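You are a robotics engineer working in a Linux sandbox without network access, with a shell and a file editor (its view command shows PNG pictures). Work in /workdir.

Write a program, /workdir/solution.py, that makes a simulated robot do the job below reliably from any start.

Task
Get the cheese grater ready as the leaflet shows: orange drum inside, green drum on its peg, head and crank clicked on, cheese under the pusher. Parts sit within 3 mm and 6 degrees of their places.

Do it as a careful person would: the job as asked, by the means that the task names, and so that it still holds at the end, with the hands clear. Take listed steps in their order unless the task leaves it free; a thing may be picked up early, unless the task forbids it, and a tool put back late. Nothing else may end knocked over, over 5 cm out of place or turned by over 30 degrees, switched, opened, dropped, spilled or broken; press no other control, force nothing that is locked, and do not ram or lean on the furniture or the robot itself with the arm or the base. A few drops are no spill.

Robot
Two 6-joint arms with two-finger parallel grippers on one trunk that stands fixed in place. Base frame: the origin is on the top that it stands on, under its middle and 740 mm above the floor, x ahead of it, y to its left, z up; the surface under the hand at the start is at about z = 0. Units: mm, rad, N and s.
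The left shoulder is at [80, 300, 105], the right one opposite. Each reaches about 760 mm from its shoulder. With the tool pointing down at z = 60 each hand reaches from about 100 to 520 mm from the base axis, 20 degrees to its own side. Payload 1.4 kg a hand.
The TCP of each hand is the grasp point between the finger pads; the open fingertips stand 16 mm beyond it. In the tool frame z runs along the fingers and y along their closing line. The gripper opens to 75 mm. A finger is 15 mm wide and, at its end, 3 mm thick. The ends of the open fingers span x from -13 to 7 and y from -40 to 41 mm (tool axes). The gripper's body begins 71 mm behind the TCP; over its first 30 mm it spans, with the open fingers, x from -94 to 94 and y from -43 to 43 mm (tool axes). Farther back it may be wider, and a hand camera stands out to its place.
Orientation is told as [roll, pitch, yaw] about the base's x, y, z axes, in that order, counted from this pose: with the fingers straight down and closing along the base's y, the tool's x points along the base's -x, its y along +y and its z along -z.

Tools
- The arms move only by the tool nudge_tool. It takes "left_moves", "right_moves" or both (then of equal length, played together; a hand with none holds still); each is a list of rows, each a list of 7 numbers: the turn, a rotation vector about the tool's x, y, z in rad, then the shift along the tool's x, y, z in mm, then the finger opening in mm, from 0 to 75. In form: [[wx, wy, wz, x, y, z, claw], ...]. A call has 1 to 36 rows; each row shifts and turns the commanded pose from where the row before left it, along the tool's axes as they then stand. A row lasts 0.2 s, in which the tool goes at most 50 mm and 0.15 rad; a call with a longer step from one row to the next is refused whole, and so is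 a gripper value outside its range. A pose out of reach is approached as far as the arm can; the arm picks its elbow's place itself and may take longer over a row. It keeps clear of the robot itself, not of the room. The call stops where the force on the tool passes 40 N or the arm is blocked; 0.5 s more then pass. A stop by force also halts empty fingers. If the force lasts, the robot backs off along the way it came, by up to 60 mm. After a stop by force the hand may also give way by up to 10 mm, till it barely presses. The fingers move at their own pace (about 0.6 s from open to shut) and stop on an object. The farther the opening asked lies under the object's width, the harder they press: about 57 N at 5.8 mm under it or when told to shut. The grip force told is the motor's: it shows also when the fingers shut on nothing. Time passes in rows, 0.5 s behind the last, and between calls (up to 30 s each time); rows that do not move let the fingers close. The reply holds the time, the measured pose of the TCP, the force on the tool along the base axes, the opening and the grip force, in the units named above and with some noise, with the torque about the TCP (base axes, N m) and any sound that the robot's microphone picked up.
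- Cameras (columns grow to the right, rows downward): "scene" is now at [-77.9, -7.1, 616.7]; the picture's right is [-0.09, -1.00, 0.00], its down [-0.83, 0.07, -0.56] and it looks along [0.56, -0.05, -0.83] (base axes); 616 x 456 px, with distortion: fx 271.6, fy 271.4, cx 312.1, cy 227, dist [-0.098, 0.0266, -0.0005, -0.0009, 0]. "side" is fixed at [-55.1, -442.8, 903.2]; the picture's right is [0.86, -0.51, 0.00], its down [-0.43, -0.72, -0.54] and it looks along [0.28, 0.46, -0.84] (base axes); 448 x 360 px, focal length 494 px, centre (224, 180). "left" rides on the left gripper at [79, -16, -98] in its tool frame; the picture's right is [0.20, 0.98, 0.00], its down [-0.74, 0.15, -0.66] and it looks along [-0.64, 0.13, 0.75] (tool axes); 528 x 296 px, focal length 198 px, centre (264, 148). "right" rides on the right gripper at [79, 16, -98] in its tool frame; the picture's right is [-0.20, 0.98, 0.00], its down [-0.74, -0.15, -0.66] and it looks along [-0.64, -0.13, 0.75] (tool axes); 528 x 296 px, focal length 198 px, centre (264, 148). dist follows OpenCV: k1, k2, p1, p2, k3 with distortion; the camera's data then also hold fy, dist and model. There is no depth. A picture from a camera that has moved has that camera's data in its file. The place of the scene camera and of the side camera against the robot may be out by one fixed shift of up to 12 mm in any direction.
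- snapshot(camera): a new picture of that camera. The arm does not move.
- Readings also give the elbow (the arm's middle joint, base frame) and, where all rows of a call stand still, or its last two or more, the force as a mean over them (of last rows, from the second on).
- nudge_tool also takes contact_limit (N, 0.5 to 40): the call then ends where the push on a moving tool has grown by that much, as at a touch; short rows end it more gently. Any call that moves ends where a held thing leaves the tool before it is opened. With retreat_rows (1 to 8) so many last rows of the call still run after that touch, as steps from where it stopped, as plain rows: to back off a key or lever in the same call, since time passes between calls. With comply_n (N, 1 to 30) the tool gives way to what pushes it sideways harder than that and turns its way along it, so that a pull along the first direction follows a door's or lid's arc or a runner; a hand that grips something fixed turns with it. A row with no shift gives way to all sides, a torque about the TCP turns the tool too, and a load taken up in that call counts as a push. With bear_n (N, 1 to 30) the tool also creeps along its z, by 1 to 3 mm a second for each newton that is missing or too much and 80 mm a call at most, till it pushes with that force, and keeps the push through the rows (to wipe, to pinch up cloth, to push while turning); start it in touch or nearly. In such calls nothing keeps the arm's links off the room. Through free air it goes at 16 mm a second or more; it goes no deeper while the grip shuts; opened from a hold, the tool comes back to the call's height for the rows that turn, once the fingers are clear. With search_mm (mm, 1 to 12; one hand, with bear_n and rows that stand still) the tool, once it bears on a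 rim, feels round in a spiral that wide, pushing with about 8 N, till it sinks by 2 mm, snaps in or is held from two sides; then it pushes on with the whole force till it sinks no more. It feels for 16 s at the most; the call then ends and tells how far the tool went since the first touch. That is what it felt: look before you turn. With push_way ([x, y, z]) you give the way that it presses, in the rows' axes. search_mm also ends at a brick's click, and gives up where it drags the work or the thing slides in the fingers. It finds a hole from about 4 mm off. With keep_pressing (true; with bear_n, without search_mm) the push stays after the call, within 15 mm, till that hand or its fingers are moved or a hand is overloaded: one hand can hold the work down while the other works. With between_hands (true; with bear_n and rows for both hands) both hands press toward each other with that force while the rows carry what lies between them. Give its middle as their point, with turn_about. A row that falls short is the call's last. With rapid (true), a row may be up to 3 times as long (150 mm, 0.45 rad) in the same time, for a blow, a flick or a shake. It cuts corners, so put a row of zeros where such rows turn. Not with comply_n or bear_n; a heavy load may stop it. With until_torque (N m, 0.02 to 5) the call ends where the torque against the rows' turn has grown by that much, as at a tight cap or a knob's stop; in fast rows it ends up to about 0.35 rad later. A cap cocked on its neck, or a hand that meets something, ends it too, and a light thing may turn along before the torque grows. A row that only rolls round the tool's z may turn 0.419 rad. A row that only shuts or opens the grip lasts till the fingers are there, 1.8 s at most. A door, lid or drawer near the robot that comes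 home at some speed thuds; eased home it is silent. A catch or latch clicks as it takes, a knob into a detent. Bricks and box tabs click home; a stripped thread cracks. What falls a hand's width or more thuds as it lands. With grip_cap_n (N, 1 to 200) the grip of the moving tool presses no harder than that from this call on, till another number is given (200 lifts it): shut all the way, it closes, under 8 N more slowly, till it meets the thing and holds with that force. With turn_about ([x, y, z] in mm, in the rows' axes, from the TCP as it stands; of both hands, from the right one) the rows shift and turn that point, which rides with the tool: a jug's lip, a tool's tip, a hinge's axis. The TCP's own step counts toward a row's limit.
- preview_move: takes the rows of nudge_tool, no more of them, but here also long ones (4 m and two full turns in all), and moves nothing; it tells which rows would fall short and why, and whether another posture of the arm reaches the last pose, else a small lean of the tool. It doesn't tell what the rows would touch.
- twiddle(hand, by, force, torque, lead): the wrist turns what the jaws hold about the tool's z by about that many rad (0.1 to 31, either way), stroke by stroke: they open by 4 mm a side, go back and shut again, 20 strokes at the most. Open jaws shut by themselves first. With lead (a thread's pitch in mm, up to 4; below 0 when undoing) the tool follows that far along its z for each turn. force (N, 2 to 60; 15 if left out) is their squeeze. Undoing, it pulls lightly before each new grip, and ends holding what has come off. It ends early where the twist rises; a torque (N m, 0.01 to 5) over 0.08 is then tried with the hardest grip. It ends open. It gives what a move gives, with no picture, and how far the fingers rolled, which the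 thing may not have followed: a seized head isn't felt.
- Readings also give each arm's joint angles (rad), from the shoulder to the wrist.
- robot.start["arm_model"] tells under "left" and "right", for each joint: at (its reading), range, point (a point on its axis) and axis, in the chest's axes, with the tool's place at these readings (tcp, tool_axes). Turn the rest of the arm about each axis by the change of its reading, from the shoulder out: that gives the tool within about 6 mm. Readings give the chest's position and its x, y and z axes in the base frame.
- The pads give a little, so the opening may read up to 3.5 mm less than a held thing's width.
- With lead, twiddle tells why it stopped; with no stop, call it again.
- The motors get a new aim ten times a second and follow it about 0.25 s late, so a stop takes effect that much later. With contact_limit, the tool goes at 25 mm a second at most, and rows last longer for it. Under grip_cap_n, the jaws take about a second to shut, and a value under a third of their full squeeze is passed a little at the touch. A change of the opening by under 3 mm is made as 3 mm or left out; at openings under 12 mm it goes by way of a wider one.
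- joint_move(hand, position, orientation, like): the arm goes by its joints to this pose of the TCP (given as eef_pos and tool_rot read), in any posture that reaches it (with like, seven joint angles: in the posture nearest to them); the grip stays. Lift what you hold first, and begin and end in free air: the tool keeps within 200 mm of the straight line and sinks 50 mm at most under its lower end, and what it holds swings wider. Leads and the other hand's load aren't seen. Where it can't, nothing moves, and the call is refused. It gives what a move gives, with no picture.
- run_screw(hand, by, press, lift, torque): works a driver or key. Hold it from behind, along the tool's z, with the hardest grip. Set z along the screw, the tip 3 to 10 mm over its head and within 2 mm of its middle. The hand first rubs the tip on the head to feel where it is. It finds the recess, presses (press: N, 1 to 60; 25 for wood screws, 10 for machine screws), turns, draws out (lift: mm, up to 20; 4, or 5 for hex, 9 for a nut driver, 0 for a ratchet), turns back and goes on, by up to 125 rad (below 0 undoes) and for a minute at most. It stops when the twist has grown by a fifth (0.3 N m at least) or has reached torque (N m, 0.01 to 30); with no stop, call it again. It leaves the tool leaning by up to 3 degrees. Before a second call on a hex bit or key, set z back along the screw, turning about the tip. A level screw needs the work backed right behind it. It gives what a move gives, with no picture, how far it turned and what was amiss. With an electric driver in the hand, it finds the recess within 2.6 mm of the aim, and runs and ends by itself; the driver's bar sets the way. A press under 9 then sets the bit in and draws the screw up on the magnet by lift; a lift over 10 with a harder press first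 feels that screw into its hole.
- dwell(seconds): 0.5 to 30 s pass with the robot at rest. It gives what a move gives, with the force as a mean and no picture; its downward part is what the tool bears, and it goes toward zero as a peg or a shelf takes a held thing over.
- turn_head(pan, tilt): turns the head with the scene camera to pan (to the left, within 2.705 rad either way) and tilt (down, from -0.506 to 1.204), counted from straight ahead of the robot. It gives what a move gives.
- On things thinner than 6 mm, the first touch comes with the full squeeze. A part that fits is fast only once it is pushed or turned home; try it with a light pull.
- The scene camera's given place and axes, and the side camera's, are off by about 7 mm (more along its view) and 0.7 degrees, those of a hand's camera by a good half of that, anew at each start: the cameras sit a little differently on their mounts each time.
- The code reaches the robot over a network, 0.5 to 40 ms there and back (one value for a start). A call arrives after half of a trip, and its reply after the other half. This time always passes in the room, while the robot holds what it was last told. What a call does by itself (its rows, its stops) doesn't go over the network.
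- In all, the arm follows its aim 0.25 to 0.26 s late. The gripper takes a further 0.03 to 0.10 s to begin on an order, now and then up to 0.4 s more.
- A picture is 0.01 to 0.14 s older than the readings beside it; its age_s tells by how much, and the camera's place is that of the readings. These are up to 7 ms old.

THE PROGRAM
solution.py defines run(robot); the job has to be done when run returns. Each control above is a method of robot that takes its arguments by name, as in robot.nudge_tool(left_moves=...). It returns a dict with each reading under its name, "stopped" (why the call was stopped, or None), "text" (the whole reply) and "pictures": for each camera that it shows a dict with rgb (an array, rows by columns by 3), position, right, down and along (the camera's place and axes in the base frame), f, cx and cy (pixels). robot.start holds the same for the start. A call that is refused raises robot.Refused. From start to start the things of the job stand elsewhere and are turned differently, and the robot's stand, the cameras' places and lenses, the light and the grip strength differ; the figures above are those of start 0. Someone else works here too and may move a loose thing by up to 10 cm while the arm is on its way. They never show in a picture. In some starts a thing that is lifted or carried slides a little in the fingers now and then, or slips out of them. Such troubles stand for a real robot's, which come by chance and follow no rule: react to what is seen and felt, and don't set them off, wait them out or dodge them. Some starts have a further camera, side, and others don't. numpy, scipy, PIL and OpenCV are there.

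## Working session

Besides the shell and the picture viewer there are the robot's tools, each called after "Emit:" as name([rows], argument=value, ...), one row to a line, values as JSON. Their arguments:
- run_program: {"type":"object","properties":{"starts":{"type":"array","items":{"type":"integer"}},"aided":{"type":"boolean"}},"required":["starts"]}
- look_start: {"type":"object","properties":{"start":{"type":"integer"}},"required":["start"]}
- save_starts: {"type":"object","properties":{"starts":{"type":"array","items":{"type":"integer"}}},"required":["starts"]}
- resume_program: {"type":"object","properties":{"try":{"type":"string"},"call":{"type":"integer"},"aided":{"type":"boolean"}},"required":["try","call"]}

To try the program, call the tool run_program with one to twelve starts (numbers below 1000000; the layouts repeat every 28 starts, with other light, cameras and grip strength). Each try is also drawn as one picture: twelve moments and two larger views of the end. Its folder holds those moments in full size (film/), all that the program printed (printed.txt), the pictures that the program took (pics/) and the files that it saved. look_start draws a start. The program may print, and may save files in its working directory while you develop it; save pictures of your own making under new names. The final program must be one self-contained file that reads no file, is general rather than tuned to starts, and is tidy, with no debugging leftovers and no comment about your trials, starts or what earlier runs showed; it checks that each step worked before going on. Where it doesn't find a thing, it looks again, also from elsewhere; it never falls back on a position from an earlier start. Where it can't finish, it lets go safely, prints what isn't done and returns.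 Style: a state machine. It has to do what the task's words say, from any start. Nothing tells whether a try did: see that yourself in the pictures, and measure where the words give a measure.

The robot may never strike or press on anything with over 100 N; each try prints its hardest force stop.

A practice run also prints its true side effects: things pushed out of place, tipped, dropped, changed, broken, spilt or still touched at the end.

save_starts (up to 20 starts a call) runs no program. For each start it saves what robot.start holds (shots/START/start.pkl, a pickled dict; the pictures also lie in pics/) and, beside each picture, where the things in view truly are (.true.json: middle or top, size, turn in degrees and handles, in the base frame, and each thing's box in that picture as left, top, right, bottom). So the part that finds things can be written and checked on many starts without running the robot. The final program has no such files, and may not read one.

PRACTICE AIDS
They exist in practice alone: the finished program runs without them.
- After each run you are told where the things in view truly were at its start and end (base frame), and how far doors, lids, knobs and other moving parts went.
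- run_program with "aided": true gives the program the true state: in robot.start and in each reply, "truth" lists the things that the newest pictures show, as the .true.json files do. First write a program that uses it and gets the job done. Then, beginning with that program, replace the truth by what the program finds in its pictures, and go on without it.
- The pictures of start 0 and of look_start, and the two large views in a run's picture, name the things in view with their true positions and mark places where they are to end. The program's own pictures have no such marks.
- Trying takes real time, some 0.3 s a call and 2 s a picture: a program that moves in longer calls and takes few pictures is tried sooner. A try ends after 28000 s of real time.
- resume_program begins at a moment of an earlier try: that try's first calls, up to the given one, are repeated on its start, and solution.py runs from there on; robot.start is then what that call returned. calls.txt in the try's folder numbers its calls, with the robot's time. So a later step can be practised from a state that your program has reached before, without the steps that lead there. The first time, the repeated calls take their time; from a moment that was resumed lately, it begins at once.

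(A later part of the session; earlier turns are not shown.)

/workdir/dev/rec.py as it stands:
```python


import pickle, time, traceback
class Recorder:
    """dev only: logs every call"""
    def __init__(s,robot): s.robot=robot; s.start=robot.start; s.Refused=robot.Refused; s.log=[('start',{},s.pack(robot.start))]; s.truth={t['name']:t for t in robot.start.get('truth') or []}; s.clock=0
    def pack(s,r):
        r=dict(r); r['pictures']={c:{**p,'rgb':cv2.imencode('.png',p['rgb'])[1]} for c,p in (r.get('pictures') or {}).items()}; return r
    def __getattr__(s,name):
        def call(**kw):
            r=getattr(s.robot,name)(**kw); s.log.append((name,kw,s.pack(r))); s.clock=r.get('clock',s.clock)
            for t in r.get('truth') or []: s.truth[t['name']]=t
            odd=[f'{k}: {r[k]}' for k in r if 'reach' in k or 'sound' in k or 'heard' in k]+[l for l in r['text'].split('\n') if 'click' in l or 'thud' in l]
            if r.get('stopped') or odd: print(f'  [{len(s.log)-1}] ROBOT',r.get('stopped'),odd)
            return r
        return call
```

```bash
cd /workdir; cat p/60_space* p/65_plans*
```

```text
# ---------------------------------------------------------------- free space and routes

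MIRROR = {hand: np.array([s, 1, 1, 1, s, s]) for hand, s in SIDE.items()}
PARKED = np.array([-0.1, -0.67, 1.7, 1.42, 0.12, -0.82])
OVERVIEWS = np.array([(0.14, 0.3, 1.28, 1.42, -0.6, 1.9), (-1.04, -0.3, 1.69, 1.42, -0.21, 0.91),
                      (-1.18, -0.33, 1.67, 1.42, 0.63, -1.89), (-0.43, -0.18, 0.99, 1.33, -0.14, -1.65),
                      (-0.42, 0.33, 0.81, 1.09, -0.5, -1.9), (-0.38, -0.7, 2.02, 1.42, 0.66, -1.9), PARKED])
TALLEST_PART, NEAREST_WALLS, LEAST_WRIST_REACH = 160.0, np.array([660.0, 430]), 40.0
JOINT_LEVERS = np.array([400, 450, 400, 220, 170, 90])


def ball_gaps(points, balls):
    """Distance from each point to the nearest of some balls."""
    points, centres = np.float32(points), np.float32(balls[..., :3])
    squares = norm(points)[..., None] ** 2 + norm(centres)[..., None, :] ** 2 - 2 * points @ np.swapaxes(centres, -1, -2)
    return (np.sqrt(np.maximum(squares, 0)) - np.float32(balls[..., None, :, 3])).min(-1)


def part_balls(name, T):
    return np.c_[apply(T, SHAPES[name].points), np.full(len(SHAPES[name].points), 2)]


class Space:
    """One arm's true kinematics and all that is in its way; `other` is the posture of the other arm, if not the present."""

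    def __init__(self, world, hand, other=None):
        self.hand, self.base, self.zero = hand, world.base(hand), world.joint_errors(hand, world.postures[hand])[0]
        self.things = {name: world.pose(name) for name in world.local if world.carrier(name) != hand}
        self.floor, self.walls = (0, world.walls - 12) if self.things else (TALLEST_PART, NEAREST_WALLS)
        self.load = np.vstack([np.zeros((0, 4)), *[part_balls(name, inv(world.pose(hand)) @ world.pose(name))
                                                   for name in world.local if world.carrier(name) == hand]])
        self.balls = TRUNK_BALLS
        self.avoid_other(world, world.postures[OTHER[hand]].q if other is None else other)

    def avoid_other(self, world, q):
        hand = OTHER[self.hand]
        centres, radii = robot_balls(hand, q + world.error(hand, "zero"), hand_balls(hand, world.postures[hand].width))
        self.balls = np.vstack([self.balls, np.c_[apply(world.base(hand), centres), radii]])

    def but(self, **things):
        """The same space with some things elsewhere, or gone where the pose is None."""
        space = copy(self)
        space.things = {name: T for name, T in {**self.things, **things}.items() if T is not None}
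        return space

    def joints(self, tools):
        return inverse(self.hand, inv(self.base) @ tools) - self.zero

    def joints_leaning(self, tools):
        """Joint angles for tool poses, with the tool leaning outward a little where the wrist cannot bend far enough."""
        q = self.joints(tools)
        pivot = shift(tools[..., :3, 3]) @ turn("z", q[..., 0])
        return self.joints(pivot @ turn("y", np.clip(1.6 * (JOINT_HIGH[3] - 0.045 - q[..., 3]), -0.2, 0)) @ inv(pivot) @ tools)

    def tool(self, q):
        return self.base @ forward(self.hand, q + self.zero)

    def gaps(self, points, radii, close=()):
        """Room around balls. Things that may come close, and the table with its board, seem several times as far."""
        flat, radii = points.reshape(-1, 3), np.broadcast_to(radii, points.shape[:-1]).ravel()
        gaps = np.minimum((flat[:, 2] - self.floor - radii) * (4 if "board" in close else 1), (self.walls - flat[:, :2]).min(1) - radii)
        for name, T in self.things.items():
            shape = SHAPES[name]
            near = np.flatnonzero((abs(apply(inv(T), flat) - shape.mesh.centre) - shape.mesh.half).max(1) - radii < 60)
            gaps[near] = np.minimum(gaps[near], (shape.distance(T, flat[near]) - radii[near]) * (4 if name in close else 1))
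        return gaps.reshape(points.shape[:-1])

    def clearance(self, q, opening, close=(), loaded=False):
        """Least room around the arm for each row of joint angles."""
        in_tool = hand_balls(self.hand, opening)
        centres, radii = robot_balls(self.hand, q + self.zero, np.vstack([in_tool, self.load]) if loaded else in_tool)
        centres = apply(self.base, centres)
        upper, tool = len(ARM_BALLS[1]), sum(map(len, ARM_BALLS.values()))
        own = np.dstack([centres[:, :upper + 3], np.broadcast_to(radii[:upper + 3], (len(q), upper + 3))])
        wrist = link_frames(self.hand, q * (0, 1, 1, 1, 1, 1))[4][:, 0, 3] - BASE[self.hand][0, 3]
        as_read = apply(forward(self.hand, q), in_tool[..., :3])
        as_read[..., 1] = abs(as_read[..., 1])
        return np.min([wrist - LEAST_WRIST_REACH, self.gaps(centres[:, upper - 2:], radii[upper - 2:], close).min(1),
                       (ball_gaps(centres[:, upper - 1:], self.balls) - radii[upper - 1:]).min(1),
                       (ball_gaps(centres[:, tool:], own) - radii[tool:]).min(1),
                       (ARM_FOOT.distance(BASE["left"], as_read).T - in_tool[..., 3]).min(1)], axis=0)

    def route(self, start, goal, opening):
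        """Corners of a way for the arm and its load that keeps well clear of things, except where its ends do not."""
        rng, ends = np.random.default_rng(0), np.array([start, goal])
        room_at_ends = self.clearance(ends, opening, loaded=True)

        def toll(a, b):
            q = np.linspace(a, b, int(joint_distance(a, b) / 12) + 3)
            room = self.clearance(q, opening, loaded=True)
            needed = (room_at_ends - 2 + margin / 150 * joint_distance(q[:, None], ends)).min(1)
            return np.inf if (room < np.minimum(needed, margin)).any() else np.maximum(50 - room, 0).sum() * 0.8

        def scatter(count, width):
            nodes = start + rng.uniform(-0.2, 1.2, (count, 1)).clip(0, 1) * (goal - start)
            nodes += rng.uniform(0.1, 1, (count, 1)) * rng.normal((0, -0.35, -0.25, 0, 0, 0), width / JOINT_LEVERS, (count, 6))
            return np.clip(nodes, JOINT_LOW + 0.06, JOINT_HIGH - 0.06)

        raised = self.joints_leaning(np.vstack([shift(0, 0, up) @ self.tool(ends) @ shift(0, 0, -back)
                                                for up, back in ((40, 0), (90, 0), (0, 50))]))
        usual = np.vstack([np.clip(raised, JOINT_LOW + 0.04, JOINT_HIGH - 0.04), PARKED * MIRROR[self.hand], scatter(60, 90)])
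        for margin, hard in ((20, False), (20, True), (10, True)):
            nodes = explore(ends, scatter(700, 300), toll) if hard else usual[self.clearance(usual, opening, loaded=True) > 12]
            corners = cheapest_way(np.vstack([ends, *nodes]), toll)
            if corners is not None:
                return corners
        raise NoWay(f"no free way for the {self.hand} arm")


def joint_distance(a, b):
    return norm((a - b) * JOINT_LEVERS)


def explore(ends, targets, toll):
    """Grows trees of free ways from both ends toward the targets; returns the nodes of the first two ways that meet."""
    def nearest(tree, q):
        return tree[joint_distance(np.array([way[-1] for way in tree]), q).argmin()]

    trees = [[[end]] for end in ends]
    for target in targets:
        trees.reverse()
        way = nearest(trees[0], target)
        node = way[-1] + (target - way[-1]) * 130 / max(130, joint_distance(target, way[-1]))
        if toll(way[-1], node) < np.inf:
            trees[0].append(way + [node])
            other = nearest(trees[1], node)
            if toll(node, other[-1]) < np.inf:
                return [*way[1:], node, *other[1:]]
    return []


def cheapest_way(nodes, toll):
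    """The nodes that lead from the first to the second. A leg's toll is asked only once the leg lies on the best way."""
    costs = joint_distance(nodes[:, None], nodes) + 120
    asked, best = np.zeros(costs.shape, bool), (np.inf, None)
    for attempt in range(250):
        total, before = dijkstra(costs, indices=0, return_predecessors=True)
        if total[1] >= best[0] or (attempt > 40 and best[1] is not None):
            break
        way = [1]
        while way[0] != 0:
            way.insert(0, before[way[0]])
        for a, b in zip(way, way[1:]):
            if not asked[a, b]:
                asked[a, b] = asked[b, a] = True
                costs[a, b] = costs[b, a] = costs[a, b] + toll(nodes[a], nodes[b])
        best = min(best, (costs[way[:-1], way[1:]].sum(), nodes[way[1:]]), key=lambda option: option[0])
    return best[1]


# ---------------------------------------------------------------- choosing hands, grips and resting places

STAND_OFF, LIFT, REGRASP_COST = 60.0, 45.0, 3.0
BACK = shift(0, 0, -STAND_OFF)

# One pick and place: the part's poses at both ends are the twins that go with the grip.
Move = namedtuple("Move", "name hand grip source target seated cost")


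def shortfall(value, least, ample):
    """0 from ample upward, rising to 1 at the least that will do, and endless below that."""
    return np.where(value < least, np.inf, np.clip((ample - value) / (ample - least), 0, 1) ** 2)


def place_of(world, name):
    return world.pose(SEATS[name].host) @ SEATS[name].pose


def way_out(name, T):
    """The direction in which a part at pose T leaves its seat."""
    return (T @ inv(SEATS[name].pose))[:3, :3] @ SEATS[name].out


def grip_costs(space, name, poses, seated=False, push=0.0, thorough=True):
    """For each pose of a part and each grip, the cost of taking or leaving it there, and the twin that is best for that."""
    shape, seat = SHAPES[name], SEATS[name]
    tools = poses[:, None, None] @ shape.twins[:, None] @ np.array([grip.pose for grip in shape.grips])
    costs = np.full(tools.shape[:3], np.inf)
    out = way_out(name, poses[0]) if seated else Z
    tools = shift(out * seat.short * seated) @ tools
    index = np.nonzero((tools[..., 2, 2] < 0.2) & (joint_room(space.joints(tools)) > 0.04))
    tools, openings = tools[index], np.array([grip.opening for grip in shape.grips])[index[2]]
    travel = seat.depth + seat.lead - seat.short if seated else LIFT
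    q = space.joints(np.stack([tools, tools @ shift(0, 0, -STAND_OFF / 3), tools @ BACK,
                               shift(out * travel / 2) @ tools, shift(out * travel) @ tools]))
    cost = 3 * shortfall(joint_room(q).min(0), 0.04, 0.25) + 2 * shortfall(q[..., 2].min(0), 0, 1.0)
    cost += np.array([grip.cost for grip in shape.grips])[index[2]] + 0.15 * abs(q[0, :, 5])
    balls = hand_balls(space.hand, openings)
    cost += shortfall((apply(tools, balls[..., :3])[..., 2] - balls[..., 3]).min(1), 0, 1)
    fit = np.flatnonzero(cost < np.inf)
    if thorough and len(fit):
        space = space.but(**{name: shift(out * seat.short * seated) @ poses[0]})
        close, widths = ("board", name, seated and seat.host), np.array([grip.width for grip in shape.grips])[index[2]]
        room = np.min([space.but(**{name: None}).clearance(q[0, fit], widths[fit], SHAPES),
                       *[space.clearance(each[fit], openings[fit], close) for each in q]], axis=0)
        cost[fit] += 6 * shortfall(room, 4, 28)
        for k in fit if push > 10 else ():
            tip = apply(poses[0], seat.tip)
            give = joint_torques(space.hand, q[0, k], -out * push, tip) / STIFFNESS
            cost[k] += 3 * shortfall(joint_room(q[0, k] + give), 0.02, 0.2) + 2 * norm(give)
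            cost[k] += shortfall(-norm(cross(tools[k, :3, 3] - tip, out)), -25, -10)
    costs[index] = cost
    return costs.min(1), costs.argmin(1)


def footprint(name, T):
    """Discs (x, y, 0, radius) that cover the outline of a thing as seen from above."""
    corners = cv2.convexHull(np.float32(apply(T, SHAPES[name].solid.vertices)[:, :2]))[:, 0]
    outline = np.vstack([np.linspace(a, b, int(norm(b - a) / 15) + 2) for a, b in zip(corners, np.roll(corners, 1, axis=0))])
    middle = (corners.min(0) + corners.max(0)) / 2
    return np.vstack([np.c_[outline, np.zeros((len(outline), 2))], (*middle, 0, norm(outline - middle).min())])


def resting_places(space, name, keep_clear):
    """Poses in which a part could be put down, on the roomiest flat spots that the arms reach well."""
    shape, board = SHAPES[name], space.things["board"]
    spots = grid(np.arange(170, 531, 15), np.arange(-570, 481, 15), [0])
    edge = Prism.beyond(*(abs(apply(inv(board), spots)) - SHAPES["board"].mesh.half).T[:2])
    spots[:, 2] = BOARD_TOP * (edge < 0)
    others = space.but(**{name: None, "board": None})
    taken = np.vstack([footprint(other, T) for other, T in others.things.items()] + [TRUNK_BALLS, *keep_clear]) * (1, 1, 0, 1)
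    room = np.minimum(ball_gaps(spots * (1, 1, 0), taken), (space.walls - 50 - spots[:, :2]).min(1))
    reach, places = np.array([norm(spots - base[:3, 3]) for base in BASE.values()]), []
    for rest in shape.rests:
        points = apply(rest, shape.mesh.vertices)
        radius, foot = norm(points[:, :2]).max(), norm(points[points[:, 2] < BOARD_TOP + 3, :2]).max()
        costs = shortfall(room - radius, 12, 100) + shortfall(abs(edge) - foot, 6, 50) / 5 + abs(reach - 370).min(0) / 300
        costs += shortfall(-edge, -170, -90)
        turns = list(distinct(shape, all_round(12) @ rest, 5, 0.01))
        for k in range(10):
            best = (costs + (k % 2) * reach.max(0) / 200).argmin()
            if costs[best] < np.inf:
                places += [shift(spots[best]) @ T for T in turns]
                costs[norm(spots - spots[best]) < 70] = np.inf
    return np.array(places).reshape(-1, 4, 4)


def standing_out(world, name):
    """How far a part's leading point is aside of its way into the seat, and how far it still has to go."""
    place = place_of(world, name)
    offset, out = apply(SHAPES[name].twin_near(world.pose(name), place) - place, SEATS[name].tip), way_out(name, place)
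    return offset - out * (offset @ out), offset @ out


def in_seat(world, name, margin=0.0):
    """Whether a part sticks in its seat, all the way or not, or stands within a margin before it."""
    if not world.local.keys() >= {name, SEATS[name].host}:
        return False
    (aside, out), angle = standing_out(world, name), SHAPES[name].mismatch(world.pose(name), place_of(world, name))[1]
    return norm(aside) < 9 + margin and abs(out) < SEATS[name].depth + 3 * margin and angle < 0.25


def plan_move(world, name, shunned, stand_plan=None):
    """The first move of the cheapest chain that brings a part to its seat or, with a plan for the stand, out of its way."""
    shape = SHAPES[name]
    spaces = [Space(world, hand, PARKED * MIRROR[OTHER[hand]]) for hand in HANDS]
    stuck, seat = in_seat(world, name), place_of(world, name)
    source = shape.twin_near(world.pose(name), seat)
    keep_clear = stand_plan.keep_clear if stand_plan else []
    if stand_plan:
        seat = stand_plan.move.target @ (SEATS["head"].pose if SEATS[name].host == "head" else SAME) @ SEATS[name].pose
    poses = np.vstack([[source, seat], resting_places(spaces[0], name, keep_clear)])

    def rate(rows, **how):
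        rated = [grip_costs(space, name, poses[rows], **how) for space in spaces]
        costs[rows], twins[rows] = (np.hstack(both) for both in zip(*rated))

    costs, twins = np.full((len(poses), 2 * len(shape.grips)), np.inf), np.zeros((len(poses), 2 * len(shape.grips)), int)
    rate([0], seated=stuck)
    rate([1], seated=True, push=SEATS[name].push, thorough=not stand_plan)
    for hand, grip in shunned:
        alike = [norm(to_step(inv(grip.pose) @ each.pose) / spread(0.3, 15)) < 1 for each in shape.grips]
        costs[0].reshape(2, -1)[HANDS.index(hand), alike] += 3
    if keep_clear or (costs[0] + costs[1]).min() > costs[0].min() + costs[1].min() + REGRASP_COST:
        for rows in np.array_split(np.arange(2, len(poses)), 10):
            rate(rows, thorough=False)
    goals, rated = np.where(np.arange(len(poses)) == 1, 0, np.inf), {0, 1}
    if stand_plan:
        goals = np.r_[np.inf, np.inf, np.minimum((costs[2:] + costs[1]).min(1), 2 * REGRASP_COST)]
    while True:
        chain, total = cheapest_chain(costs, goals)
        if total == np.inf:
            raise NoWay(f"no way to grip and place the {name}")
        fresh = {row for _, row in chain} - rated
        if not fresh:
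            break
        for row in fresh:
            rate([row])
        rated |= fresh
    column, row = chain[0]
    hand, grip = divmod(column, len(shape.grips))
    ends = [poses[end] @ shape.twins[twins[end, column]] for end in (0, row)]
    return Move(name, HANDS[hand], shape.grips[grip], *ends, row == 1, total)


def cheapest_chain(costs, goals):
    """Grips (columns) and poses (rows) that lead from the first row to a goal in at most three moves, and their cost."""
    layers = [goals]
    for _ in range(2):
        onward = (costs + (costs + layers[-1][:, None]).min(0)).min(1) + REGRASP_COST
        layers.append(np.minimum(goals, np.r_[np.inf, np.inf, onward[2:]]))
    chain, totals, row = [], [], 0
    for remaining in layers[::-1]:
        options = costs[row] + costs + remaining[:, None]
        row, column = np.unravel_index(options.argmin(), options.shape)
        chain.append((column, row))
        totals.append(options.min())
        if goals[row] == remaining[row]:
            return chain, totals[0]


def plan_brace(world, name, hand):
    """A grip by which a hand can hold a seated part against a push."""
    shape, seat = SHAPES[name], place_of(world, name)
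    space = Space(world, hand, PARKED * MIRROR[OTHER[hand]])
    (costs,), (twins,) = grip_costs(space, name, seat[None], seated=True, push=SEATS["crank"].push)
    if costs.min() == np.inf:
        raise NoWay(f"no way to hold the {name}")
    return Move(name, hand, shape.grips[costs.argmin()], *[seat @ shape.twins[twins[costs.argmin()]]] * 2, True, costs.min())


def plan_view(world, hand, point, along, busy):
    """Joint angles from which a free hand sees a point from the side, across the directions `along`, or None.

    `busy` lists the postures that the other arm will take meanwhile.
    """
    space, rng, n = Space(world, hand), np.random.default_rng(0), 6000
    for q in busy:
        space.avoid_other(world, q)
    cameras = np.tile(SAME, (n, 1, 1))
    cameras[:, :3, :3] = Rotation.random(n, rng).as_matrix()
    cameras = shift(point) @ cameras @ shift(-rng.uniform((-0.25, -0.35, 1), (0.25, 0, 1), (n, 3)) * rng.uniform(150, 320, (n, 1)))
    q = space.joints(cameras @ inv(CAMERA[hand]))
    q, rays = q[joint_room(q) > 0.1], cameras[joint_room(q) > 0.1, :3, 3] - point
    sight = point + unit(rays)[:, None] * np.linspace(65, norm(rays), 10).T[..., None]
    blocked = np.minimum(space.gaps(sight, 0), ball_gaps(sight, space.balls)).min(1)
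    costs = (norm(rays) / 200 + 1.5 * ((unit(rays) @ np.transpose(along)) ** 2).sum(1) + shortfall(blocked, 0, 30)
             + shortfall(space.clearance(q, OPEN), 22, 45) + shortfall(q[:, 2], 0.5, 1.0))
    return q[costs.argmin()] if np.isfinite(costs).any() else None


# ---------------------------------------------------------------- where the stand should be

StandPlan = namedtuple("StandPlan", "move track blockers keep_clear")
BEST_SITE, SITE_LEEWAY, STAND_LIFT = np.array([310, 0, -103 * DEG]), np.array([80, 65, 12 * DEG]), 30.0


def site_cost(world, T):
    """How ill a pose of the stand suits the arms, which work on the head from both ends. It must be level on the board."""
    corners = apply(inv(world.pose("board")) @ T, rectangle(190, 170, 0))
    if (abs(corners[:, :2]) > SHAPES["board"].mesh.half[:2]).any() or abs(corners[:, 2] - BOARD_TOP).max() > 7:
        return np.inf
    return norm((np.r_[T[:2, 3], heading(T)] - BEST_SITE) / SITE_LEEWAY) ** 2


def stand_tracks(world):
    """Ways over the table from where the stand is to sites that suit, each with the cost of its site."""
    now, t = world.pose("stand"), np.linspace(0, 1, 19)
    for x, y, yaw in BEST_SITE + SITE_LEEWAY * grid(np.linspace(-1, 0.8, 10), np.linspace(-1.2, 0.8, 6), (-0.7, 0, 0.7)):
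        site = shift(x, y, BOARD_TOP) @ turn("z", yaw)
        cost = max(site_cost(world, shift(slip, 0, 0) @ site) for slip in (-12, 12))
        for early, late in ((0, 1), (0.5, 1), (0, 0.5)) if cost < 2.2 else ():
            turned, moved = np.interp(t, (early, late), (0, 1)), np.interp(t, (1 - late, 1 - early), (0, 1))
            places = np.c_[now[:2, 3] + np.outer(moved, site[:2, 3] - now[:2, 3]), np.full(len(t), BOARD_TOP)]
            yield cost, shift(places) @ turn("z", heading(now) + turned * wrap(yaw - heading(now)))


def plan_stand(world):
    """How to carry the stand to a good site, and which parts have to make way first."""
    shape, options = SHAPES["stand"], []
    loose = sorted((name for name in SEATS if not in_seat(world, name)), key=lambda name: -SHAPES[name].mesh.radius)
    outlines = {name: footprint(name, world.pose(name)) for name in loose}
    outlines["fixed"] = np.vstack([TRUNK_BALLS[TRUNK_BALLS[:, 2] < 100], footprint("leaflet", world.pose("leaflet"))])
    for cost, track in stand_tracks(world):
        gaps = {name: np.array([shape.prisms[0].distance(T, balls[:, :3] * (1, 1, 0) + 20 * Z) - balls[:, 3] for T in track]).min(1)
                for name, balls in outlines.items()}
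        blockers = [name for name, gap in gaps.items() if gap.min() < min(14, gap[0] - 1) or gap[-1] < 25]
        if "fixed" not in blockers:
            cramped = sum(shortfall(gap[1:].min(), -50, 60) for name, gap in gaps.items() if name not in blockers)
            options.append((cost + cramped + 2 * len(blockers), len(options), track, blockers))
    plans = []
    for cost, _, track, blockers in sorted(options)[:12]:
        for hand in HANDS:
            space = Space(world, hand, PARKED * MIRROR[OTHER[hand]]).but(stand=None, **dict.fromkeys(blockers))
            for grip in shape.grips:
                ends = np.array([world.pose("stand"), track[-1]]) @ grip.pose
                q = np.vstack([space.joints(ends), space.joints(shift(0, 0, STAND_LIFT) @ track @ grip.pose),
                               space.joints_leaning(ends @ BACK)])
                if joint_room(q).min() > 0.04:
                    total = (cost + grip.cost + 3 * shortfall(joint_room(q).min(), 0.04, 0.25)
                             + 4 * shortfall(space.clearance(q, OPEN).min(), 4, 28))
                    swept = [np.c_[apply(T, rectangle(110, 90, 0)), np.full(4, 62)] for T in track[::2]]
                    swept.append(np.c_[apply(track[-1], ball_row((-150, -35, 0), (130, -35, 0), 4)), np.full(4, 60)])
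                    plans.append(StandPlan(Move("stand", hand, grip, world.pose("stand"), track[-1], False, total), track, blockers, swept))
    if not any(plan.move.cost < np.inf for plan in plans):
        raise NoWay("no way to move the stand")
    return min(plans, key=lambda plan: plan.move.cost)
```

```bash
cd /workdir; cat p/70_skills*
```

```text
# ---------------------------------------------------------------- looking and moving


class Observer(Body):
    """The robot with its picture of the world."""

    def __init__(self, robot):
        super().__init__(robot)
        self.world, self.doubted, self.locked = World(self.fixed_cameras), set(), set()
        self.world.follow(self.postures())

    def send(self, rows, **options):
        try:
            super().send(rows, **options)
        finally:
            self.world.follow(self.postures())
            held = {name for name in self.world.local if self.world.parent[name] in HANDS}
            if "snap" in self.heard or "click" in self.heard:
                self.locked |= held
            elif "pop" in self.heard:
                self.locked -= held

    def misses(self, name, score, least):
        """Whether too few of a part's edges were found. One that sits in another part may be hidden by it."""
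        return score.share < least and (score.count > 40 or self.world.parent[name] not in SHAPES)

    def look(self, cameras, watched=()):
        """Brings the world up to date. The watched parts have to be seen where they are thought to be."""
        for again in (False, True):
            pictures = self.pictures(self.gains if again else cameras)
            self.world.follow(self.postures())
            for name in watched:
                if again and self.world.parent[name] in HANDS:
                    locate_in_hand(self.world, pictures, name)
            scores = self.world.update(pictures, watched)
            self.doubted -= {name for name, score in scores.items() if score.share > FAIR_FIT}
            self.doubted |= {name for name in scores.keys() & SEATS if scores[name].count > 40 and scores[name].share < 0.2}
            lost = [name for name in watched if self.misses(name, scores[name], POOR_FIT)]
            if not lost:
                return
        self.doubted.update(lost)
        raise Trouble(f"the {lost[0]} is not where it was")

    def trim(self, hand):
        """After a move through free air: allows for what the joints fell short by."""
        arm = self.arms[hand]
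        arm.trim = np.clip(arm.trim + 0.6 * (arm.goal - arm.q), -0.06, 0.06)

    def travel(self, hand, q, floor=0.0):
        arm, space = self.arms[hand], Space(self.world, hand)
        space.floor = max(space.floor, floor)
        corners = [arm.q, *space.route(arm.q, q, max(arm.width, arm.claw))]
        arm.trim = np.zeros(6)
        self.play({hand: np.vstack([paced(hand, leg, 0.8 if len(space.load) else 1) for leg in zip(corners, corners[1:])])})
        self.trim(hand)

    def joints(self, hand, tools):
        q = Space(self.world, hand).joints_leaning(tools)
        if joint_room(q).min() < -0.03:
            raise Trouble(f"a pose is out of the {hand} arm's reach")
        return np.clip(q, JOINT_LOW + 0.015, JOINT_HIGH - 0.015)

    def glide(self, hand, tool, speed=0.35, touch=False):
        """Takes the tool to a pose in a straight line."""
        arm, now = self.arms[hand], self.world.pose(hand)
        step = to_step(inv(now) @ tool)
        corners = self.joints(hand, np.array([now @ from_step(step * share) for share in np.linspace(0, 1, 6)]))
        self.play({hand: paced(hand, corners, speed)})
        if not touch:
            self.trim(hand)

    def draw(self, hand, offset, speed):
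        """Shifts the tool by an offset, or by as much of it as is free and within reach."""
        space, tools = Space(self.world, hand), shift(np.outer(np.linspace(0, 1, 13), offset)) @ self.world.pose(hand)
        q = space.joints_leaning(tools)
        room = space.clearance(q, self.arms[hand].width)
        free = (joint_room(q) > -0.02) & (room > min(0, room[0]) - 3)
        self.glide(hand, tools[np.cumprod(free[1:]).sum()], speed)

    def park(self, hand):
        if abs(self.arms[hand].q - PARKED * MIRROR[hand]).max() > 0.1:
            self.travel(hand, PARKED * MIRROR[hand])

    def overview(self, variant):
        """Pictures of the whole table from all cameras; each variant looks from other places."""
        pictures, rng = [], np.random.default_rng(variant)
        for hand in HANDS:
            self.park(hand)
        for hand in HANDS:
            for k, q in enumerate(OVERVIEWS * MIRROR[hand]):
                q = np.clip(q + rng.normal(size=6) * 40 * min(variant, 1) / JOINT_LEVERS, JOINT_LOW + 0.1, JOINT_HIGH - 0.1)
                if Space(self.world, hand).clearance(q[None], OPEN)[0] > 14:
                    self.arms[hand].claw = 14 if 0 < k < len(OVERVIEWS) - 1 else OPEN
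                    with suppress(NoWay):
                        self.travel(hand, q, TALLEST_PART)
                        pictures += self.pictures([hand])
            self.park(hand)
        return pictures + self.pictures(self.fixed_cameras)

    def refresh(self, pictures):
        """Checks all things against an overview and searches it for those that have moved or are missing."""
        world = self.world
        scores = world.update(pictures, list(world.local.keys() - SCENERY))
        for name in SHAPES:
            if name in world.local.keys() - self.locked - {"leaflet"}:
                if self.misses(name, scores[name], POOR_FIT if world.parent[name] else FAIR_FIT):
                    world.forget(name)
        for name in SHAPES:
            if name not in world.local and not world.parent.get(name) and locate(world, pictures, name):
                world.accept(world.fit(pictures, world.family(name), first=0.3)[0])
                if name in SEATS and in_seat(world, name):
                    world.attach(name, SEATS[name].host)
        self.doubted = set()


# ---------------------------------------------------------------- handling the parts

LONG_STRIDE, SHORT_STRIDE = 13, 3


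class Worker(Observer):
    def tool_for(self, move, T):
        """The tool's pose that puts the held part at T, with the hand turned about as planned."""
        held = inv(self.world.pose(move.hand)) @ self.world.pose(move.name)
        return SHAPES[move.name].twin_near(T, move.target @ move.grip.pose @ held) @ inv(held)

    def grip(self, move):
        """Brings the open fingers round a part by eye and shuts them."""
        name, hand, arm, shape = move.name, move.hand, self.arms[move.hand], SHAPES[move.name]

        def aim():
            if np.any(np.array(shape.mismatch(self.world.pose(name), move.source)) > (15, 0.2)):
                raise Trouble(f"the {name} has moved")
            return shape.twin_near(self.world.pose(name), move.source) @ move.grip.pose

        arm.claw = move.grip.opening
        self.travel(hand, self.joints(hand, aim() @ BACK))
        for back, leeway in ((BACK, (6, 3, 10)), (SAME, (2, 1.2, 2))):
            for attempt in range(4):
                if attempt or back is BACK:
                    self.look([hand], [name])
                if (abs(inv(aim() @ back) @ self.world.pose(hand))[:3, 3] < leeway).all():
                    break
                self.glide(hand, aim() @ back)
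        if (abs(inv(aim()) @ self.world.pose(hand))[:3, 3] > (6, 4, 6)).any():
            raise Trouble(f"the fingers do not get round the {name}")
        self.set_claw(hand, 0, shape.squeeze)
        self.world.loosen(name, spread(1.5 * DEG, 1))
        if abs(arm.width - move.grip.width) > min(5, 0.7 * move.grip.width):
            raise Trouble(f"the fingers missed the {name}")
        self.world.attach(name, hand)

    def carries(self, move):
        return self.world.carrier(move.name) == move.hand and self.arms[move.hand].width > 0.4 * move.grip.width

    def lift(self, move):
        """Takes up the gripped part's weight and raises it, or draws it out of its seat."""
        name, hand, arm = move.name, move.hand, self.arms[move.hand]
        up = Z * max(0, LIFT + move.source[2, 3] - SHAPES[name].twin_near(self.world.pose(name), move.source)[2, 3])
        if name in SEATS and in_seat(self.world, name, 15):
            up = way_out(name, place_of(self.world, name)) * (SEATS[name].depth + SEATS[name].lead - standing_out(self.world, name)[1])
        arm.force, arm.force_at = Z * SHAPES[name].weight, apply(self.world.local[name], SHAPES[name].mesh.centre)
        self.draw(hand, up, 0.25)
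        self.world.loosen(name, spread(DEG, 0.5) * max(1, SHAPES[name].weight / 2))

    def put_down(self, move):
        """Lowers the held part, which hangs over its target, till it stands there."""
        for height, speed in ((10, 0.35), (-2.5, 0.12)):
            with suppress(Trouble):
                self.look([move.hand], [move.name])
            self.glide(move.hand, self.tool_for(move, shift(0, 0, height) @ move.target), speed, touch=height < 0)

    def sink(self, hand):
        """Lowers the hand till its load meets what lies below."""
        space, drops = Space(self.world, hand), np.arange(0, 400, 2)
        touching = space.gaps(apply(shift(np.outer(drops, -Z)) @ self.world.pose(hand), space.load[:, :3]), 0).min(1) < 0
        self.draw(hand, -Z * drops[touching.argmax()], 0.15)

    def relax(self, hands):
        """Takes the push off the hands and lets them rest where they are."""
        for hand in hands:
            self.arms[hand].force = Z * sum(SHAPES[name].weight for name in self.world.local if self.world.carrier(name) == hand)
        self.play({hand: [self.arms[hand].q] for hand in hands})

    def let_go(self, move):
        self.world.attach(move.name, SEATS[move.name].host if move.seated and in_seat(self.world, move.name) else None)
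        self.relax([move.hand])
        for opening in (min(move.grip.width + 4, move.grip.opening), move.grip.opening):
            self.set_claw(move.hand, opening)
        self.world.loosen(move.name, spread(2 * DEG, 1.5))
        self.draw(move.hand, -STAND_OFF * self.world.pose(move.hand)[:3, 2], 0.4)

    def carry_stand(self, move, track):
        """Carries the stand low along a track, holding it level, and sets it down at its end."""
        self.glide(move.hand, self.tool_for(move, shift(0, 0, STAND_LIFT) @ track[0]), 0.25)
        self.look([move.hand], ["stand"])
        tools = [self.tool_for(move, shift(0, 0, STAND_LIFT) @ T) for T in track]
        self.play({move.hand: paced(move.hand, self.joints(move.hand, np.array([self.world.pose(move.hand), *tools])), 0.7)})
        self.trim(move.hand)
        self.put_down(move)

    def tool_at_seat(self, move, distance):
        place = place_of(self.world, move.name)
        return self.tool_for(move, shift(way_out(move.name, place) * distance) @ place)

    def approach_seat(self, move, watch):
        """Brings the held part before its seat, and the other hand's camera beside it; returns the cameras to go by."""
        seat, hand, other = SEATS[move.name], move.hand, OTHER[move.hand]
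        self.travel(hand, self.joints(hand, self.tool_at_seat(move, seat.depth + seat.lead)))
        self.world.shake(move.name, CREEP, 1)
        if watch:
            place, end = place_of(self.world, move.name), self.tool_at_seat(move, seat.short)
            out = way_out(move.name, place)
            mouth = apply(place, seat.tip) + out * (seat.depth + 15)
            own = unit(mouth - (end @ CAMERA[hand])[:3, 3])
            busy = Space(self.world, hand).joints(np.array([end, end @ BACK]))
            view = plan_view(self.world, other, mouth, [out, own - out * (own @ out)], busy)
            if view is not None:
                self.arms[other].claw = OPEN
                with suppress(NoWay):
                    self.travel(other, view)

    def line_up(self, move):
        """Brings the held part just before the mouth of its seat, by eye."""
        seat = SEATS[move.name]
        for gap in (12, 9, 7, 6, 6):
            self.glide(move.hand, self.tool_at_seat(move, seat.depth + gap), 0.2)
            self.look(HANDS, [move.name, seat.host])
            aside, out = standing_out(self.world, move.name)
            if norm(aside) < seat.slack and out < seat.depth + 11:
                break

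    def push(self, move, force, brace):
        """Sets the force with which the held part is pushed toward its seat, and with which a bracing hand pushes back."""
        T, shape, tip = self.world.pose(move.name), SHAPES[move.name], SEATS[move.name].tip
        out = way_out(move.name, place_of(self.world, move.name))
        point = apply(T, tip) + out * (out @ T[:3, :3] @ (shape.mesh.centre - tip))
        forces = {move.hand: Z * shape.weight - out * force, **({brace.hand: out * (force + 1)} if brace else {})}
        for hand, value in forces.items():
            self.arms[hand].force, self.arms[hand].force_at = value, apply(inv(self.world.pose(hand)), point)

    def wiggle(self, move, tool, radius):
        """Circles the held part across its way in, and twists it a little, about a pose of the tool."""
        tip, out = apply(self.world.pose(move.name), SEATS[move.name].tip), way_out(move.name, place_of(self.world, move.name))
        t = np.linspace(0, 1, 34)
        steps = np.c_[np.outer(np.sin(17 * t) * 0.7 * DEG, out), apply(aligning(Z, out) @ turn("z", 24 * t), X)]
        steps *= np.interp(t, (0, 0.85, 1), (0, radius, 0))[:, None]
        self.play({move.hand: self.joints(move.hand, np.array([about(tip, from_step(step)) @ tool for step in steps]))})

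    def feed(self, move, brace=None):
        """Slides the lined-up part in step by step. Where it sticks, it is wiggled and pushed harder.

        Tells whether it has got home or, if it is to slide home by its own weight, well into its seat.
        """
        name, seat = move.name, SEATS[move.name]
        (aside, out), stride, force, stalls = standing_out(self.world, name), LONG_STRIDE, 0, 0
        while stalls < 3:
            entered = out < seat.depth - 4
            goal = max(out - stride, min(out - 1, -2) if seat.push else seat.short)
            tool = shift(aside * (entered and seat.push > 0)) @ self.tool_at_seat(move, goal)
            self.push(move, force, brace)
            with suppress(Stopped):
                self.glide(move.hand, tool, 0.12, touch=True)
                if stride == SHORT_STRIDE and name not in self.locked:
                    self.wiggle(move, tool, 1.5 if entered else 3 + stalls)
            if not self.carries(move):
                raise Trouble(f"the {name} has slipped out of the fingers")
            self.world.shake(name, CREEP, force / 10)
            self.look(HANDS, [name, seat.host])
            before, (aside, out) = out, standing_out(self.world, name)
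            if name in self.locked if name in CLICK_ON else out < seat.short + 1.2 and (seat.push or norm(aside) < 1.2):
                return True
            if norm(aside) > 4.2 * seat.slack:
                return False
            stride = LONG_STRIDE if out < goal + 2 and not force else SHORT_STRIDE
            if stride == LONG_STRIDE and not seat.push:
                self.trim(move.hand)
            if out > before - 1.2:
                most = seat.push if entered else min(seat.push, 4)
                force, stalls = min(most, 1.4 * force + 2.5), stalls + (force >= most)
        given_way = standing_out(self.world, brace.name)[1] if brace else 0
        return out + given_way < (seat.near - 0.5 if seat.push else seat.depth - 7)

    def insert(self, move, brace):
        self.look(HANDS, [move.name, SEATS[move.name].host])
        for _ in range(5):
            if brace and standing_out(self.world, brace.name)[1] > 1.5:
                self.feed(brace)
                self.relax([brace.hand])
            self.line_up(move)
            home = self.feed(move, brace)
            self.relax([each.hand for each in (move, brace) if each])
            if home:
                return
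        raise Trouble(f"the {move.name} does not go home")
```

```bash
cd /workdir; cat p/80_job* p/90_run*; cat dev/build.sh
```

```text
# ---------------------------------------------------------------- the job

MOST_TROUBLES, MOST_MOVES = 14, 45


class Job:
    """The state machine: each state does its work and returns the next state."""

    def __init__(self, robot):
        self.worker = Worker(robot)
        self.move = self.brace = self.stand_plan = None
        self.placed, self.shunned = set(), {name: [] for name in SHAPES}
        self.troubles = self.moves = self.searches = 0

    @property
    def world(self):
        return self.worker.world

    def run(self):
        state = self.rise
        while state:
            try:
                state = state()
            except Trouble as trouble:
                self.troubles += 1
                print(f"{state.__name__}: {trouble}")
                state = self.recover if self.troubles < MOST_TROUBLES + 3 else self.report

    def is_done(self, name):
        """Whether a part sits in its place. One that has been put there is taken up again only if it is clearly off."""
        if name in self.worker.locked:
            return True
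        if not in_seat(self.world, name) or name in CLICK_ON.keys() - self.placed:
            return False
        aside, out = standing_out(self.world, name)
        angle = SHAPES[name].mismatch(self.world.pose(name), place_of(self.world, name))[1]
        return out < SEATS[name].near and (name == "cheese" or norm(aside) < 4 and angle < 6 * DEG)

    def rise(self):
        """Lifts both hands straight up from between the things, leaning them outward to reach the height."""
        paths = {}
        for hand, arm in self.worker.arms.items():
            T = forward(hand, arm.q)
            axis = unit(cross(T[:3, 3] - BASE[hand][:3, 3], Z))
            tools = [shift(0, 0, z) @ about(T[:3, 3], from_step([*(axis * z / 400), 0, 0, 0])) @ T for z in range(0, 121, 30)]
            paths[hand] = paced(hand, inverse(hand, np.array(tools)))
        self.worker.play(paths)
        return self.survey

    def survey(self):
        pictures = self.worker.overview(self.searches)
        if "stand" in self.world.local:
            self.worker.refresh(pictures)
        else:
            self.worker.world = find_everything(self.worker.fixed_cameras, pictures)
        missing = SHAPES.keys() - self.world.local.keys()
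        self.searches = self.searches + 1 if missing else 0
        if missing:
            raise Trouble("not found: " + ", ".join(sorted(missing)))
        return self.choose

    def choose(self):
        """Decides on the next pick and place."""
        todo = [name for name in SEATS if not self.is_done(name)]
        self.move, self.moves = None, self.moves + 1
        if not todo or self.moves > MOST_MOVES:
            return self.finish
        if self.worker.doubted:
            return self.survey
        if "head" in todo and site_cost(self.world, self.world.pose("stand")) > 3:
            self.stand_plan = plan = plan_stand(self.world)
            self.move = plan.move
            if plan.blockers:
                self.move = plan_move(self.world, plan.blockers[0], self.shunned[plan.blockers[0]], plan)
        else:
            self.move = plan_move(self.world, todo[0], self.shunned[todo[0]])
        return self.take

    def take(self):
        self.worker.park(OTHER[self.move.hand])
        self.worker.grip(self.move)
        self.worker.lift(self.move)
        self.worker.look([self.move.hand], [self.move.name])
        return self.fit if self.move.seated else self.set_aside

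    def set_aside(self):
        worker, move = self.worker, self.move
        if move.name == "stand":
            worker.carry_stand(move, self.stand_plan.track)
        else:
            worker.travel(move.hand, worker.joints(move.hand, worker.tool_for(move, shift(0, 0, LIFT) @ move.target)))
            worker.put_down(move)
        return self.release

    def fit(self):
        worker, move = self.worker, self.move
        if CLICK_ON.get(move.name):
            self.brace = plan_brace(self.world, CLICK_ON[move.name], OTHER[move.hand])
            worker.grip(self.brace)
        worker.approach_seat(move, watch=not self.brace)
        worker.insert(move, self.brace)
        self.placed.add(move.name)
        return self.release

    def release(self):
        worker, move = self.worker, self.move
        worker.let_go(move)
        self.move = None
        if self.brace:
            worker.feed(self.brace)
            worker.let_go(self.brace)
            self.brace = None
        if move.seated:
            self.world.local[move.name] = shift(-SEATS[move.name].out * SEATS[move.name].short) @ self.world.local[move.name]
        worker.look(HANDS, [move.name])
        return self.choose

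    def recover(self):
        """Frees the hands after trouble. A part that is still held goes back to its old place, or else straight down."""
        worker, move, brace = self.worker, self.move, self.brace
        worker.relax(HANDS)
        if brace:
            self.brace = None
            worker.let_go(brace)
        if move:
            self.shunned[move.name].append((move.hand, move.grip))
            if worker.carries(move) and not (move.seated and self.is_done(move.name)):
                if move.name in SEATS and move.target is not move.source and move.source[2, 3] < 90:
                    self.move = move._replace(target=move.source, seated=False)
                    worker.lift(move)
                    return self.set_aside
                with suppress(Trouble):
                    worker.sink(move.hand)
            self.move = None
            worker.let_go(move)
        return self.survey if self.troubles < MOST_TROUBLES else self.finish

    def finish(self):
        for hand in HANDS:
            self.worker.park(hand)
        return self.report

    def report(self):
        todo = [name for name in SEATS if not self.is_done(name)]
        print("Not done: " + ", ".join(todo) if todo else "The grater is ready.")


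def run(robot):
    Job(robot).run()
#!/bin/bash
# build.sh [final]
cd /workdir; cat p/*.py > solution.py
[ "$1" = final ] || cat dev/rec.py dev/tail.py >> solution.py
python3 -m py_compile solution.py && wc -l solution.py
```

```bash
cd /workdir; cat p/30_body* p/40_pictures* 
```

```text
# ---------------------------------------------------------------- driving the arms

STIFFNESS = np.array([80.0, 80, 80, 10, 10, 10])
# How far friction makes each joint trail its aim, and how that grows with each N m that it bears.
FRICTION_LAG, LAG_PER_TORQUE = np.array([(3.9, 4.2, 4.2, 10, 7.3, 5.9), (1.2, 1.33, 1.0, 0, 6, 6)]) / 1000
FORCE_STEP = 2.0
Posture = namedtuple("Posture", "q way width torque")


class Trouble(Exception):
    """A step did not go as planned."""


class Stopped(Trouble):
    """The robot cut a move short."""


class NoWay(Trouble):
    """The planner sees no way to do something."""


class Arm:
    """One arm's readings, and what it has been told: joint angles, opening, and the force it is to exert."""

    def __init__(self, hand, reading):
        self.hand, self.way, self.trim = hand, np.zeros(6), np.zeros(6)
        self.force, self.force_now, self.force_at = np.zeros(3), np.zeros(3), np.zeros(3)
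        self.read(reading)
        self.aim, self.goal, self.claw = self.q, self.q, min(OPEN, self.width)

    def read(self, reading):
        tool = shift(reading[self.hand + "_eef_pos"])
        tool[:3, :3] = Rotation.from_euler("xyz", reading[self.hand + "_tool_rot"]).as_matrix() @ TOOL_DOWN[:3, :3]
        by_pose, by_joints = inverse(self.hand, tool), joints_from_reading(self.hand, reading[self.hand + "_joint angles"])
        self.q = by_joints + 0.7 * np.clip(by_pose - by_joints, -0.004, 0.004)
        self.width = reading[self.hand + "_grip_width"]

    def load(self, q):
        return joint_torques(self.hand, q, self.force_now, apply(forward(self.hand, q), self.force_at))

    def posture(self):
        return Posture(self.q, self.way, self.width, own_weight_torques(self.hand, self.q) - self.load(self.q))

    def row_to(self, before, q):
        """The row that brings the soft joints to q against friction and load."""
        self.goal, self.way = q, np.clip(self.way + (q - before) / 0.003, -1, 1)
        missing = self.force - self.force_now
        self.force_now = self.force_now + unit(missing) * min(norm(missing), FORCE_STEP)
        lag = FRICTION_LAG + LAG_PER_TORQUE * abs(own_weight_torques(self.hand, q) - self.load(q))
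        aim = q + self.way * lag + self.load(q) / STIFFNESS + self.trim
        aim = np.clip(aim, JOINT_LOW + 0.012, JOINT_HIGH - 0.012)
        while True:
            step = to_step(inv(forward(self.hand, self.aim)) @ forward(self.hand, aim))
            if norm(step[:3]) < 0.149 and norm(step[3:]) < 49.5:
                self.aim = aim
                return [*map(float, step), float(self.claw)]
            aim = aim + 0.1 * (self.aim - aim)


def paced(hand, corners, speed=1.0):
    """Joint angles, one set a row, along straight lines through the corners, starting and ending gently."""
    fine = np.vstack([np.linspace(a, b, 16)[:-1] for a, b in zip(corners, corners[1:])] + [corners[-1]])
    tools = forward(hand, fine)
    steps = to_step(inv(tools[:-1]) @ tools[1:])
    rows = np.max([norm(steps[:, :3]) / 0.125, norm(steps[:, 3:]) / 38, abs(np.diff(fine, axis=0)).max(1) / 0.18], axis=0)
    along = np.r_[0, np.cumsum(rows + 1e-9)] / speed
    n = int(along[-1] + 3) if along[-1] > 0.4 else 1
    pace = np.minimum(np.minimum(np.arange(1, n + 1), np.arange(n, 0, -1)), 3)
    marks = np.cumsum(pace) / pace.sum() * along[-1]
    return np.column_stack([np.interp(marks, along, column) for column in fine.T])


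class Body:
    """The robot's controls."""

    def __init__(self, robot):
        self.robot, self.heard = robot, ""
        self.arms = {hand: Arm(hand, robot.start) for hand in HANDS}
        self.gains = {camera: balancing_gains(data["rgb"]) for camera, data in robot.start["pictures"].items()}
        self.fixed_cameras = [camera for camera in self.gains if camera not in HANDS]

    def postures(self):
        return {hand: arm.posture() for hand, arm in self.arms.items()}

    def send(self, rows, **options):
        self.heard = ""
        try:
            reply = self.robot.nudge_tool(**{hand + "_moves": moves for hand, moves in rows.items()}, **options)
        except self.robot.Refused as refusal:
            raise Trouble(f"a move was refused: {refusal}") from None
        self.heard = str(reply.get("heard"))
        for hand, arm in self.arms.items():
            arm.read(reply)
            if reply["stopped"] or any(key.startswith(hand) and "reach" in key for key in reply):
                arm.aim, arm.goal, arm.force_now = arm.q, arm.q, np.zeros(3)
        if reply["stopped"]:
            raise Stopped(reply["stopped"])

    def play(self, paths):
        """Runs the arms through their lists of joint angles together, while their forces build up, and rests for a row."""
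        ramps = {hand: [arm.goal] * math.ceil(norm(arm.force - arm.force_now) / FORCE_STEP - 0.01) for hand, arm in self.arms.items()}
        n = max(map(len, [*paths.values(), *ramps.values()])) + 1
        paths = {hand: path for hand, path in {**ramps, **paths}.items() if len(path)}
        paths = {hand: np.vstack([self.arms[hand].q, path, *[path[-1]] * (n - len(path))]) for hand, path in paths.items()}
        for first in range(0, n, 36):
            self.send({hand: [self.arms[hand].row_to(*path[k:k + 2]) for k in range(first, min(n, first + 36))]
                       for hand, path in paths.items()})

    def set_claw(self, hand, opening, squeeze=200):
        self.arms[hand].claw = float(opening)
        self.send({hand: [[0, 0, 0, 0, 0, 0, float(opening)]] * 3}, grip_cap_n=squeeze)

    def pictures(self, cameras):
        postures = self.postures()
        pictures = [Picture(camera, self.robot.snapshot(camera=camera)["pictures"][camera], self.gains[camera], postures)
                    for camera in cameras]
        for hand, arm in self.arms.items():
            arm.q = postures[hand].q
        return pictures


# ---------------------------------------------------------------- pictures

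# For each colour: the mean and the spread of its red-green and green-blue shares.
HUES = np.array([(.43, .045, .15, .04), (-.13, .24, .08, .09), (.28, .18, .07, .05), (.17, .24, .05, .06), (.03, .04, .035, .035),
                 (.07, .08, .06, .05), (.085, .09, .04, .035), (.08, .09, .04, .035), (.03, .04, .035, .035),
                 (.02, .01, .05, .04)], np.float32)


def chroma(rgb):
    return (rgb[..., :2] - rgb[..., 1:]) / (rgb[..., :1] + rgb[..., 1:2] + rgb[..., 2:] + 15)


def likeness(shares, hue):
    gap = (shares - hue[..., :2]) / hue[..., 2:]
    return np.exp(-0.5 * (gap[..., 0] ** 2 + gap[..., 1] ** 2))


def balancing_gains(rgb):
    """Gains for a camera's three channels that give the wood in its picture the usual hue."""
    rgb = np.float32(rgb).reshape(-1, 3)
    wood = rgb[(likeness(chroma(rgb), HUES[WOOD]) > 0.35) & (rgb.sum(1) > 150)]
    if len(wood) < len(rgb) / 20:
        return np.ones(3, np.float32)
    return np.float32((0.427, 0.334, 0.239) / np.median(wood / wood.sum(1, keepdims=True), axis=0))


class Picture:
    """An undistorted, colour-balanced picture, with the camera's pose as read and the arms' postures at the time."""

    def __init__(self, camera, data, gains, postures):
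        self.camera, self.postures, self.f = camera, postures, data["f"]
        self.centre = np.array([data["cx"], data["cy"]]) - 0.5
        self.lens = np.array([[self.f, 0, self.centre[0]], [0, self.f, self.centre[1]], [0, 0, 1]])
        self.rgb = np.float32(data["rgb"]) * gains
        if "dist" in data:
            bent = self.lens + np.diag([0, data["fy"] - self.f, 0])
            self.rgb = cv2.undistort(self.rgb, bent, np.array(data["dist"], float), None, self.lens)
        self.size = np.array(self.rgb.shape[1::-1])
        self.given = shift(data["position"])
        self.given[:3, :3] = Rotation.from_matrix(np.column_stack([data["right"], data["down"], data["along"]])).as_matrix()
        if camera in HANDS:
            postures[camera] = postures[camera]._replace(q=inverse(camera, self.given @ inv(CAMERA[camera])))
        self.robot_depth, self.marked_from = None, SAME

    def pixels(self, points):
        return points[..., :2] / np.maximum(points[..., 2:], 1) * self.f + self.centre

    def paint(self, canvas, mesh, T, value, faces=True):
        """Fills the silhouette of a mesh whose pose in the camera's frame is T."""
        corners = apply(T, mesh.vertices)[mesh.faces[mesh.facing(inv(T)[:3, 3]) & faces]]
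        for triangle in np.int32(self.pixels(corners[corners[..., 2].max(1) > 10]).round()):
            cv2.fillConvexPoly(canvas, triangle, value)

    def mark_robot(self, balls, radii, tool):
        """Notes for each pixel the depth from which the robot blocks the view; all is given in the camera's frame."""
        depth = np.full(self.rgb.shape[:2], 1e4, np.float32)
        across = unit(cross(balls, Y))
        rims = circle(1, 0, 12)[:, :2] @ np.stack([across, cross(across, unit(balls))], 1) * radii[:, None, None]
        rims = np.int32(self.pixels(balls[:, None] + rims))
        for k in np.argsort(-balls[:, 2]):
            if balls[k, 2] > radii[k] / 2:
                cv2.fillConvexPoly(depth, rims[k], balls[k, 2])
        if self.camera in HANDS:
            self.paint(depth, gripper_mesh(self.postures[self.camera].width), tool, 140)
        self.robot_depth = cv2.erode(depth, np.ones((7, 7)))

    def shows(self, pixels, depth):
        u, v = np.clip(pixels.round(), 0, self.size - 1).astype(int).T
        return (depth > 10) & (pixels > 2).all(1) & (pixels < self.size - 3).all(1) & (depth < self.robot_depth[v, u])

    def colours_at(self, pixels):
        return cv2.remap(self.rgb, np.float32(pixels), None, cv2.INTER_LINEAR, borderMode=cv2.BORDER_REPLICATE)

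    def colour_map(self, colour):
        """How much each pixel speaks for a colour. White and the board are told by their brightness too, and the leaflet
        by there being no wood to see where it stands."""
        shares, light = chroma(self.rgb), self.rgb.sum(-1)
        alike, wood = likeness(shares, HUES[colour]), likeness(shares, HUES[WOOD]) > 0.55
        light /= np.percentile(np.r_[light[wood], 300], 90)
        special = {WHITE: np.clip(2 * alike ** 2 * np.clip(light / 0.3 - 1, 0, 1) - 0.2, 0, 1), WOOD: wood,
                   BEECH: wood * np.clip((light - 0.75) / 0.4, -1, 1), PAPER: np.where(wood, -2, alike)}
        return np.float32(special.get(colour, np.clip(2 * alike - 0.2, 0, 1)))

    def find_edges(self, pixels, normals, colours, outline, reach):
        """How far along each outward normal the likeliest edge of that colour lies, and how clear it is (0 to 1)."""
        steps = np.arange(-reach - 3, reach + 4)
        line = pixels[:, None] + normals[:, None] * steps[:, None]
        profile = sum(self.colours_at(line + aside * normals[:, None, ::-1] * (1, -1)) for aside in (-1, 0, 1)) / 3
        shares, light = chroma(profile), np.log(profile.sum(-1) + 30)
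        contrast = np.hypot(light[:, 4:-2] - light[:, 2:-4], 4 * norm(shares[:, 4:-2] - shares[:, 2:-4]))
        slope = norm(profile[:, 2:] - profile[:, :-2])
        alike = likeness(shares, HUES[colours, None])
        merit = contrast / (contrast + 0.25) * (slope[:, 2:-2] >= slope[:, 1:-3]) * (slope[:, 2:-2] > slope[:, 3:-1])
        merit *= (0.1 + np.sqrt(alike[:, 1:-5])) * np.where(outline[:, None], 1.2 - 0.7 * alike[:, 5:-1], 1)
        i, k = np.arange(len(pixels)), (merit * np.exp(-(steps[3:-3] / reach) ** 2)).argmax(1)
        a, b, c = slope[i, k + 1], slope[i, k + 2], slope[i, k + 3]
        offset = steps[k + 3] + np.clip((a - c) / (2 * (a - 2 * b + c) - 1e-6), -0.5, 0.5)
        return offset, np.clip(2 * merit[i, k] - 0.1, 0, 1) * (contrast[i, k] > 0.08)
```

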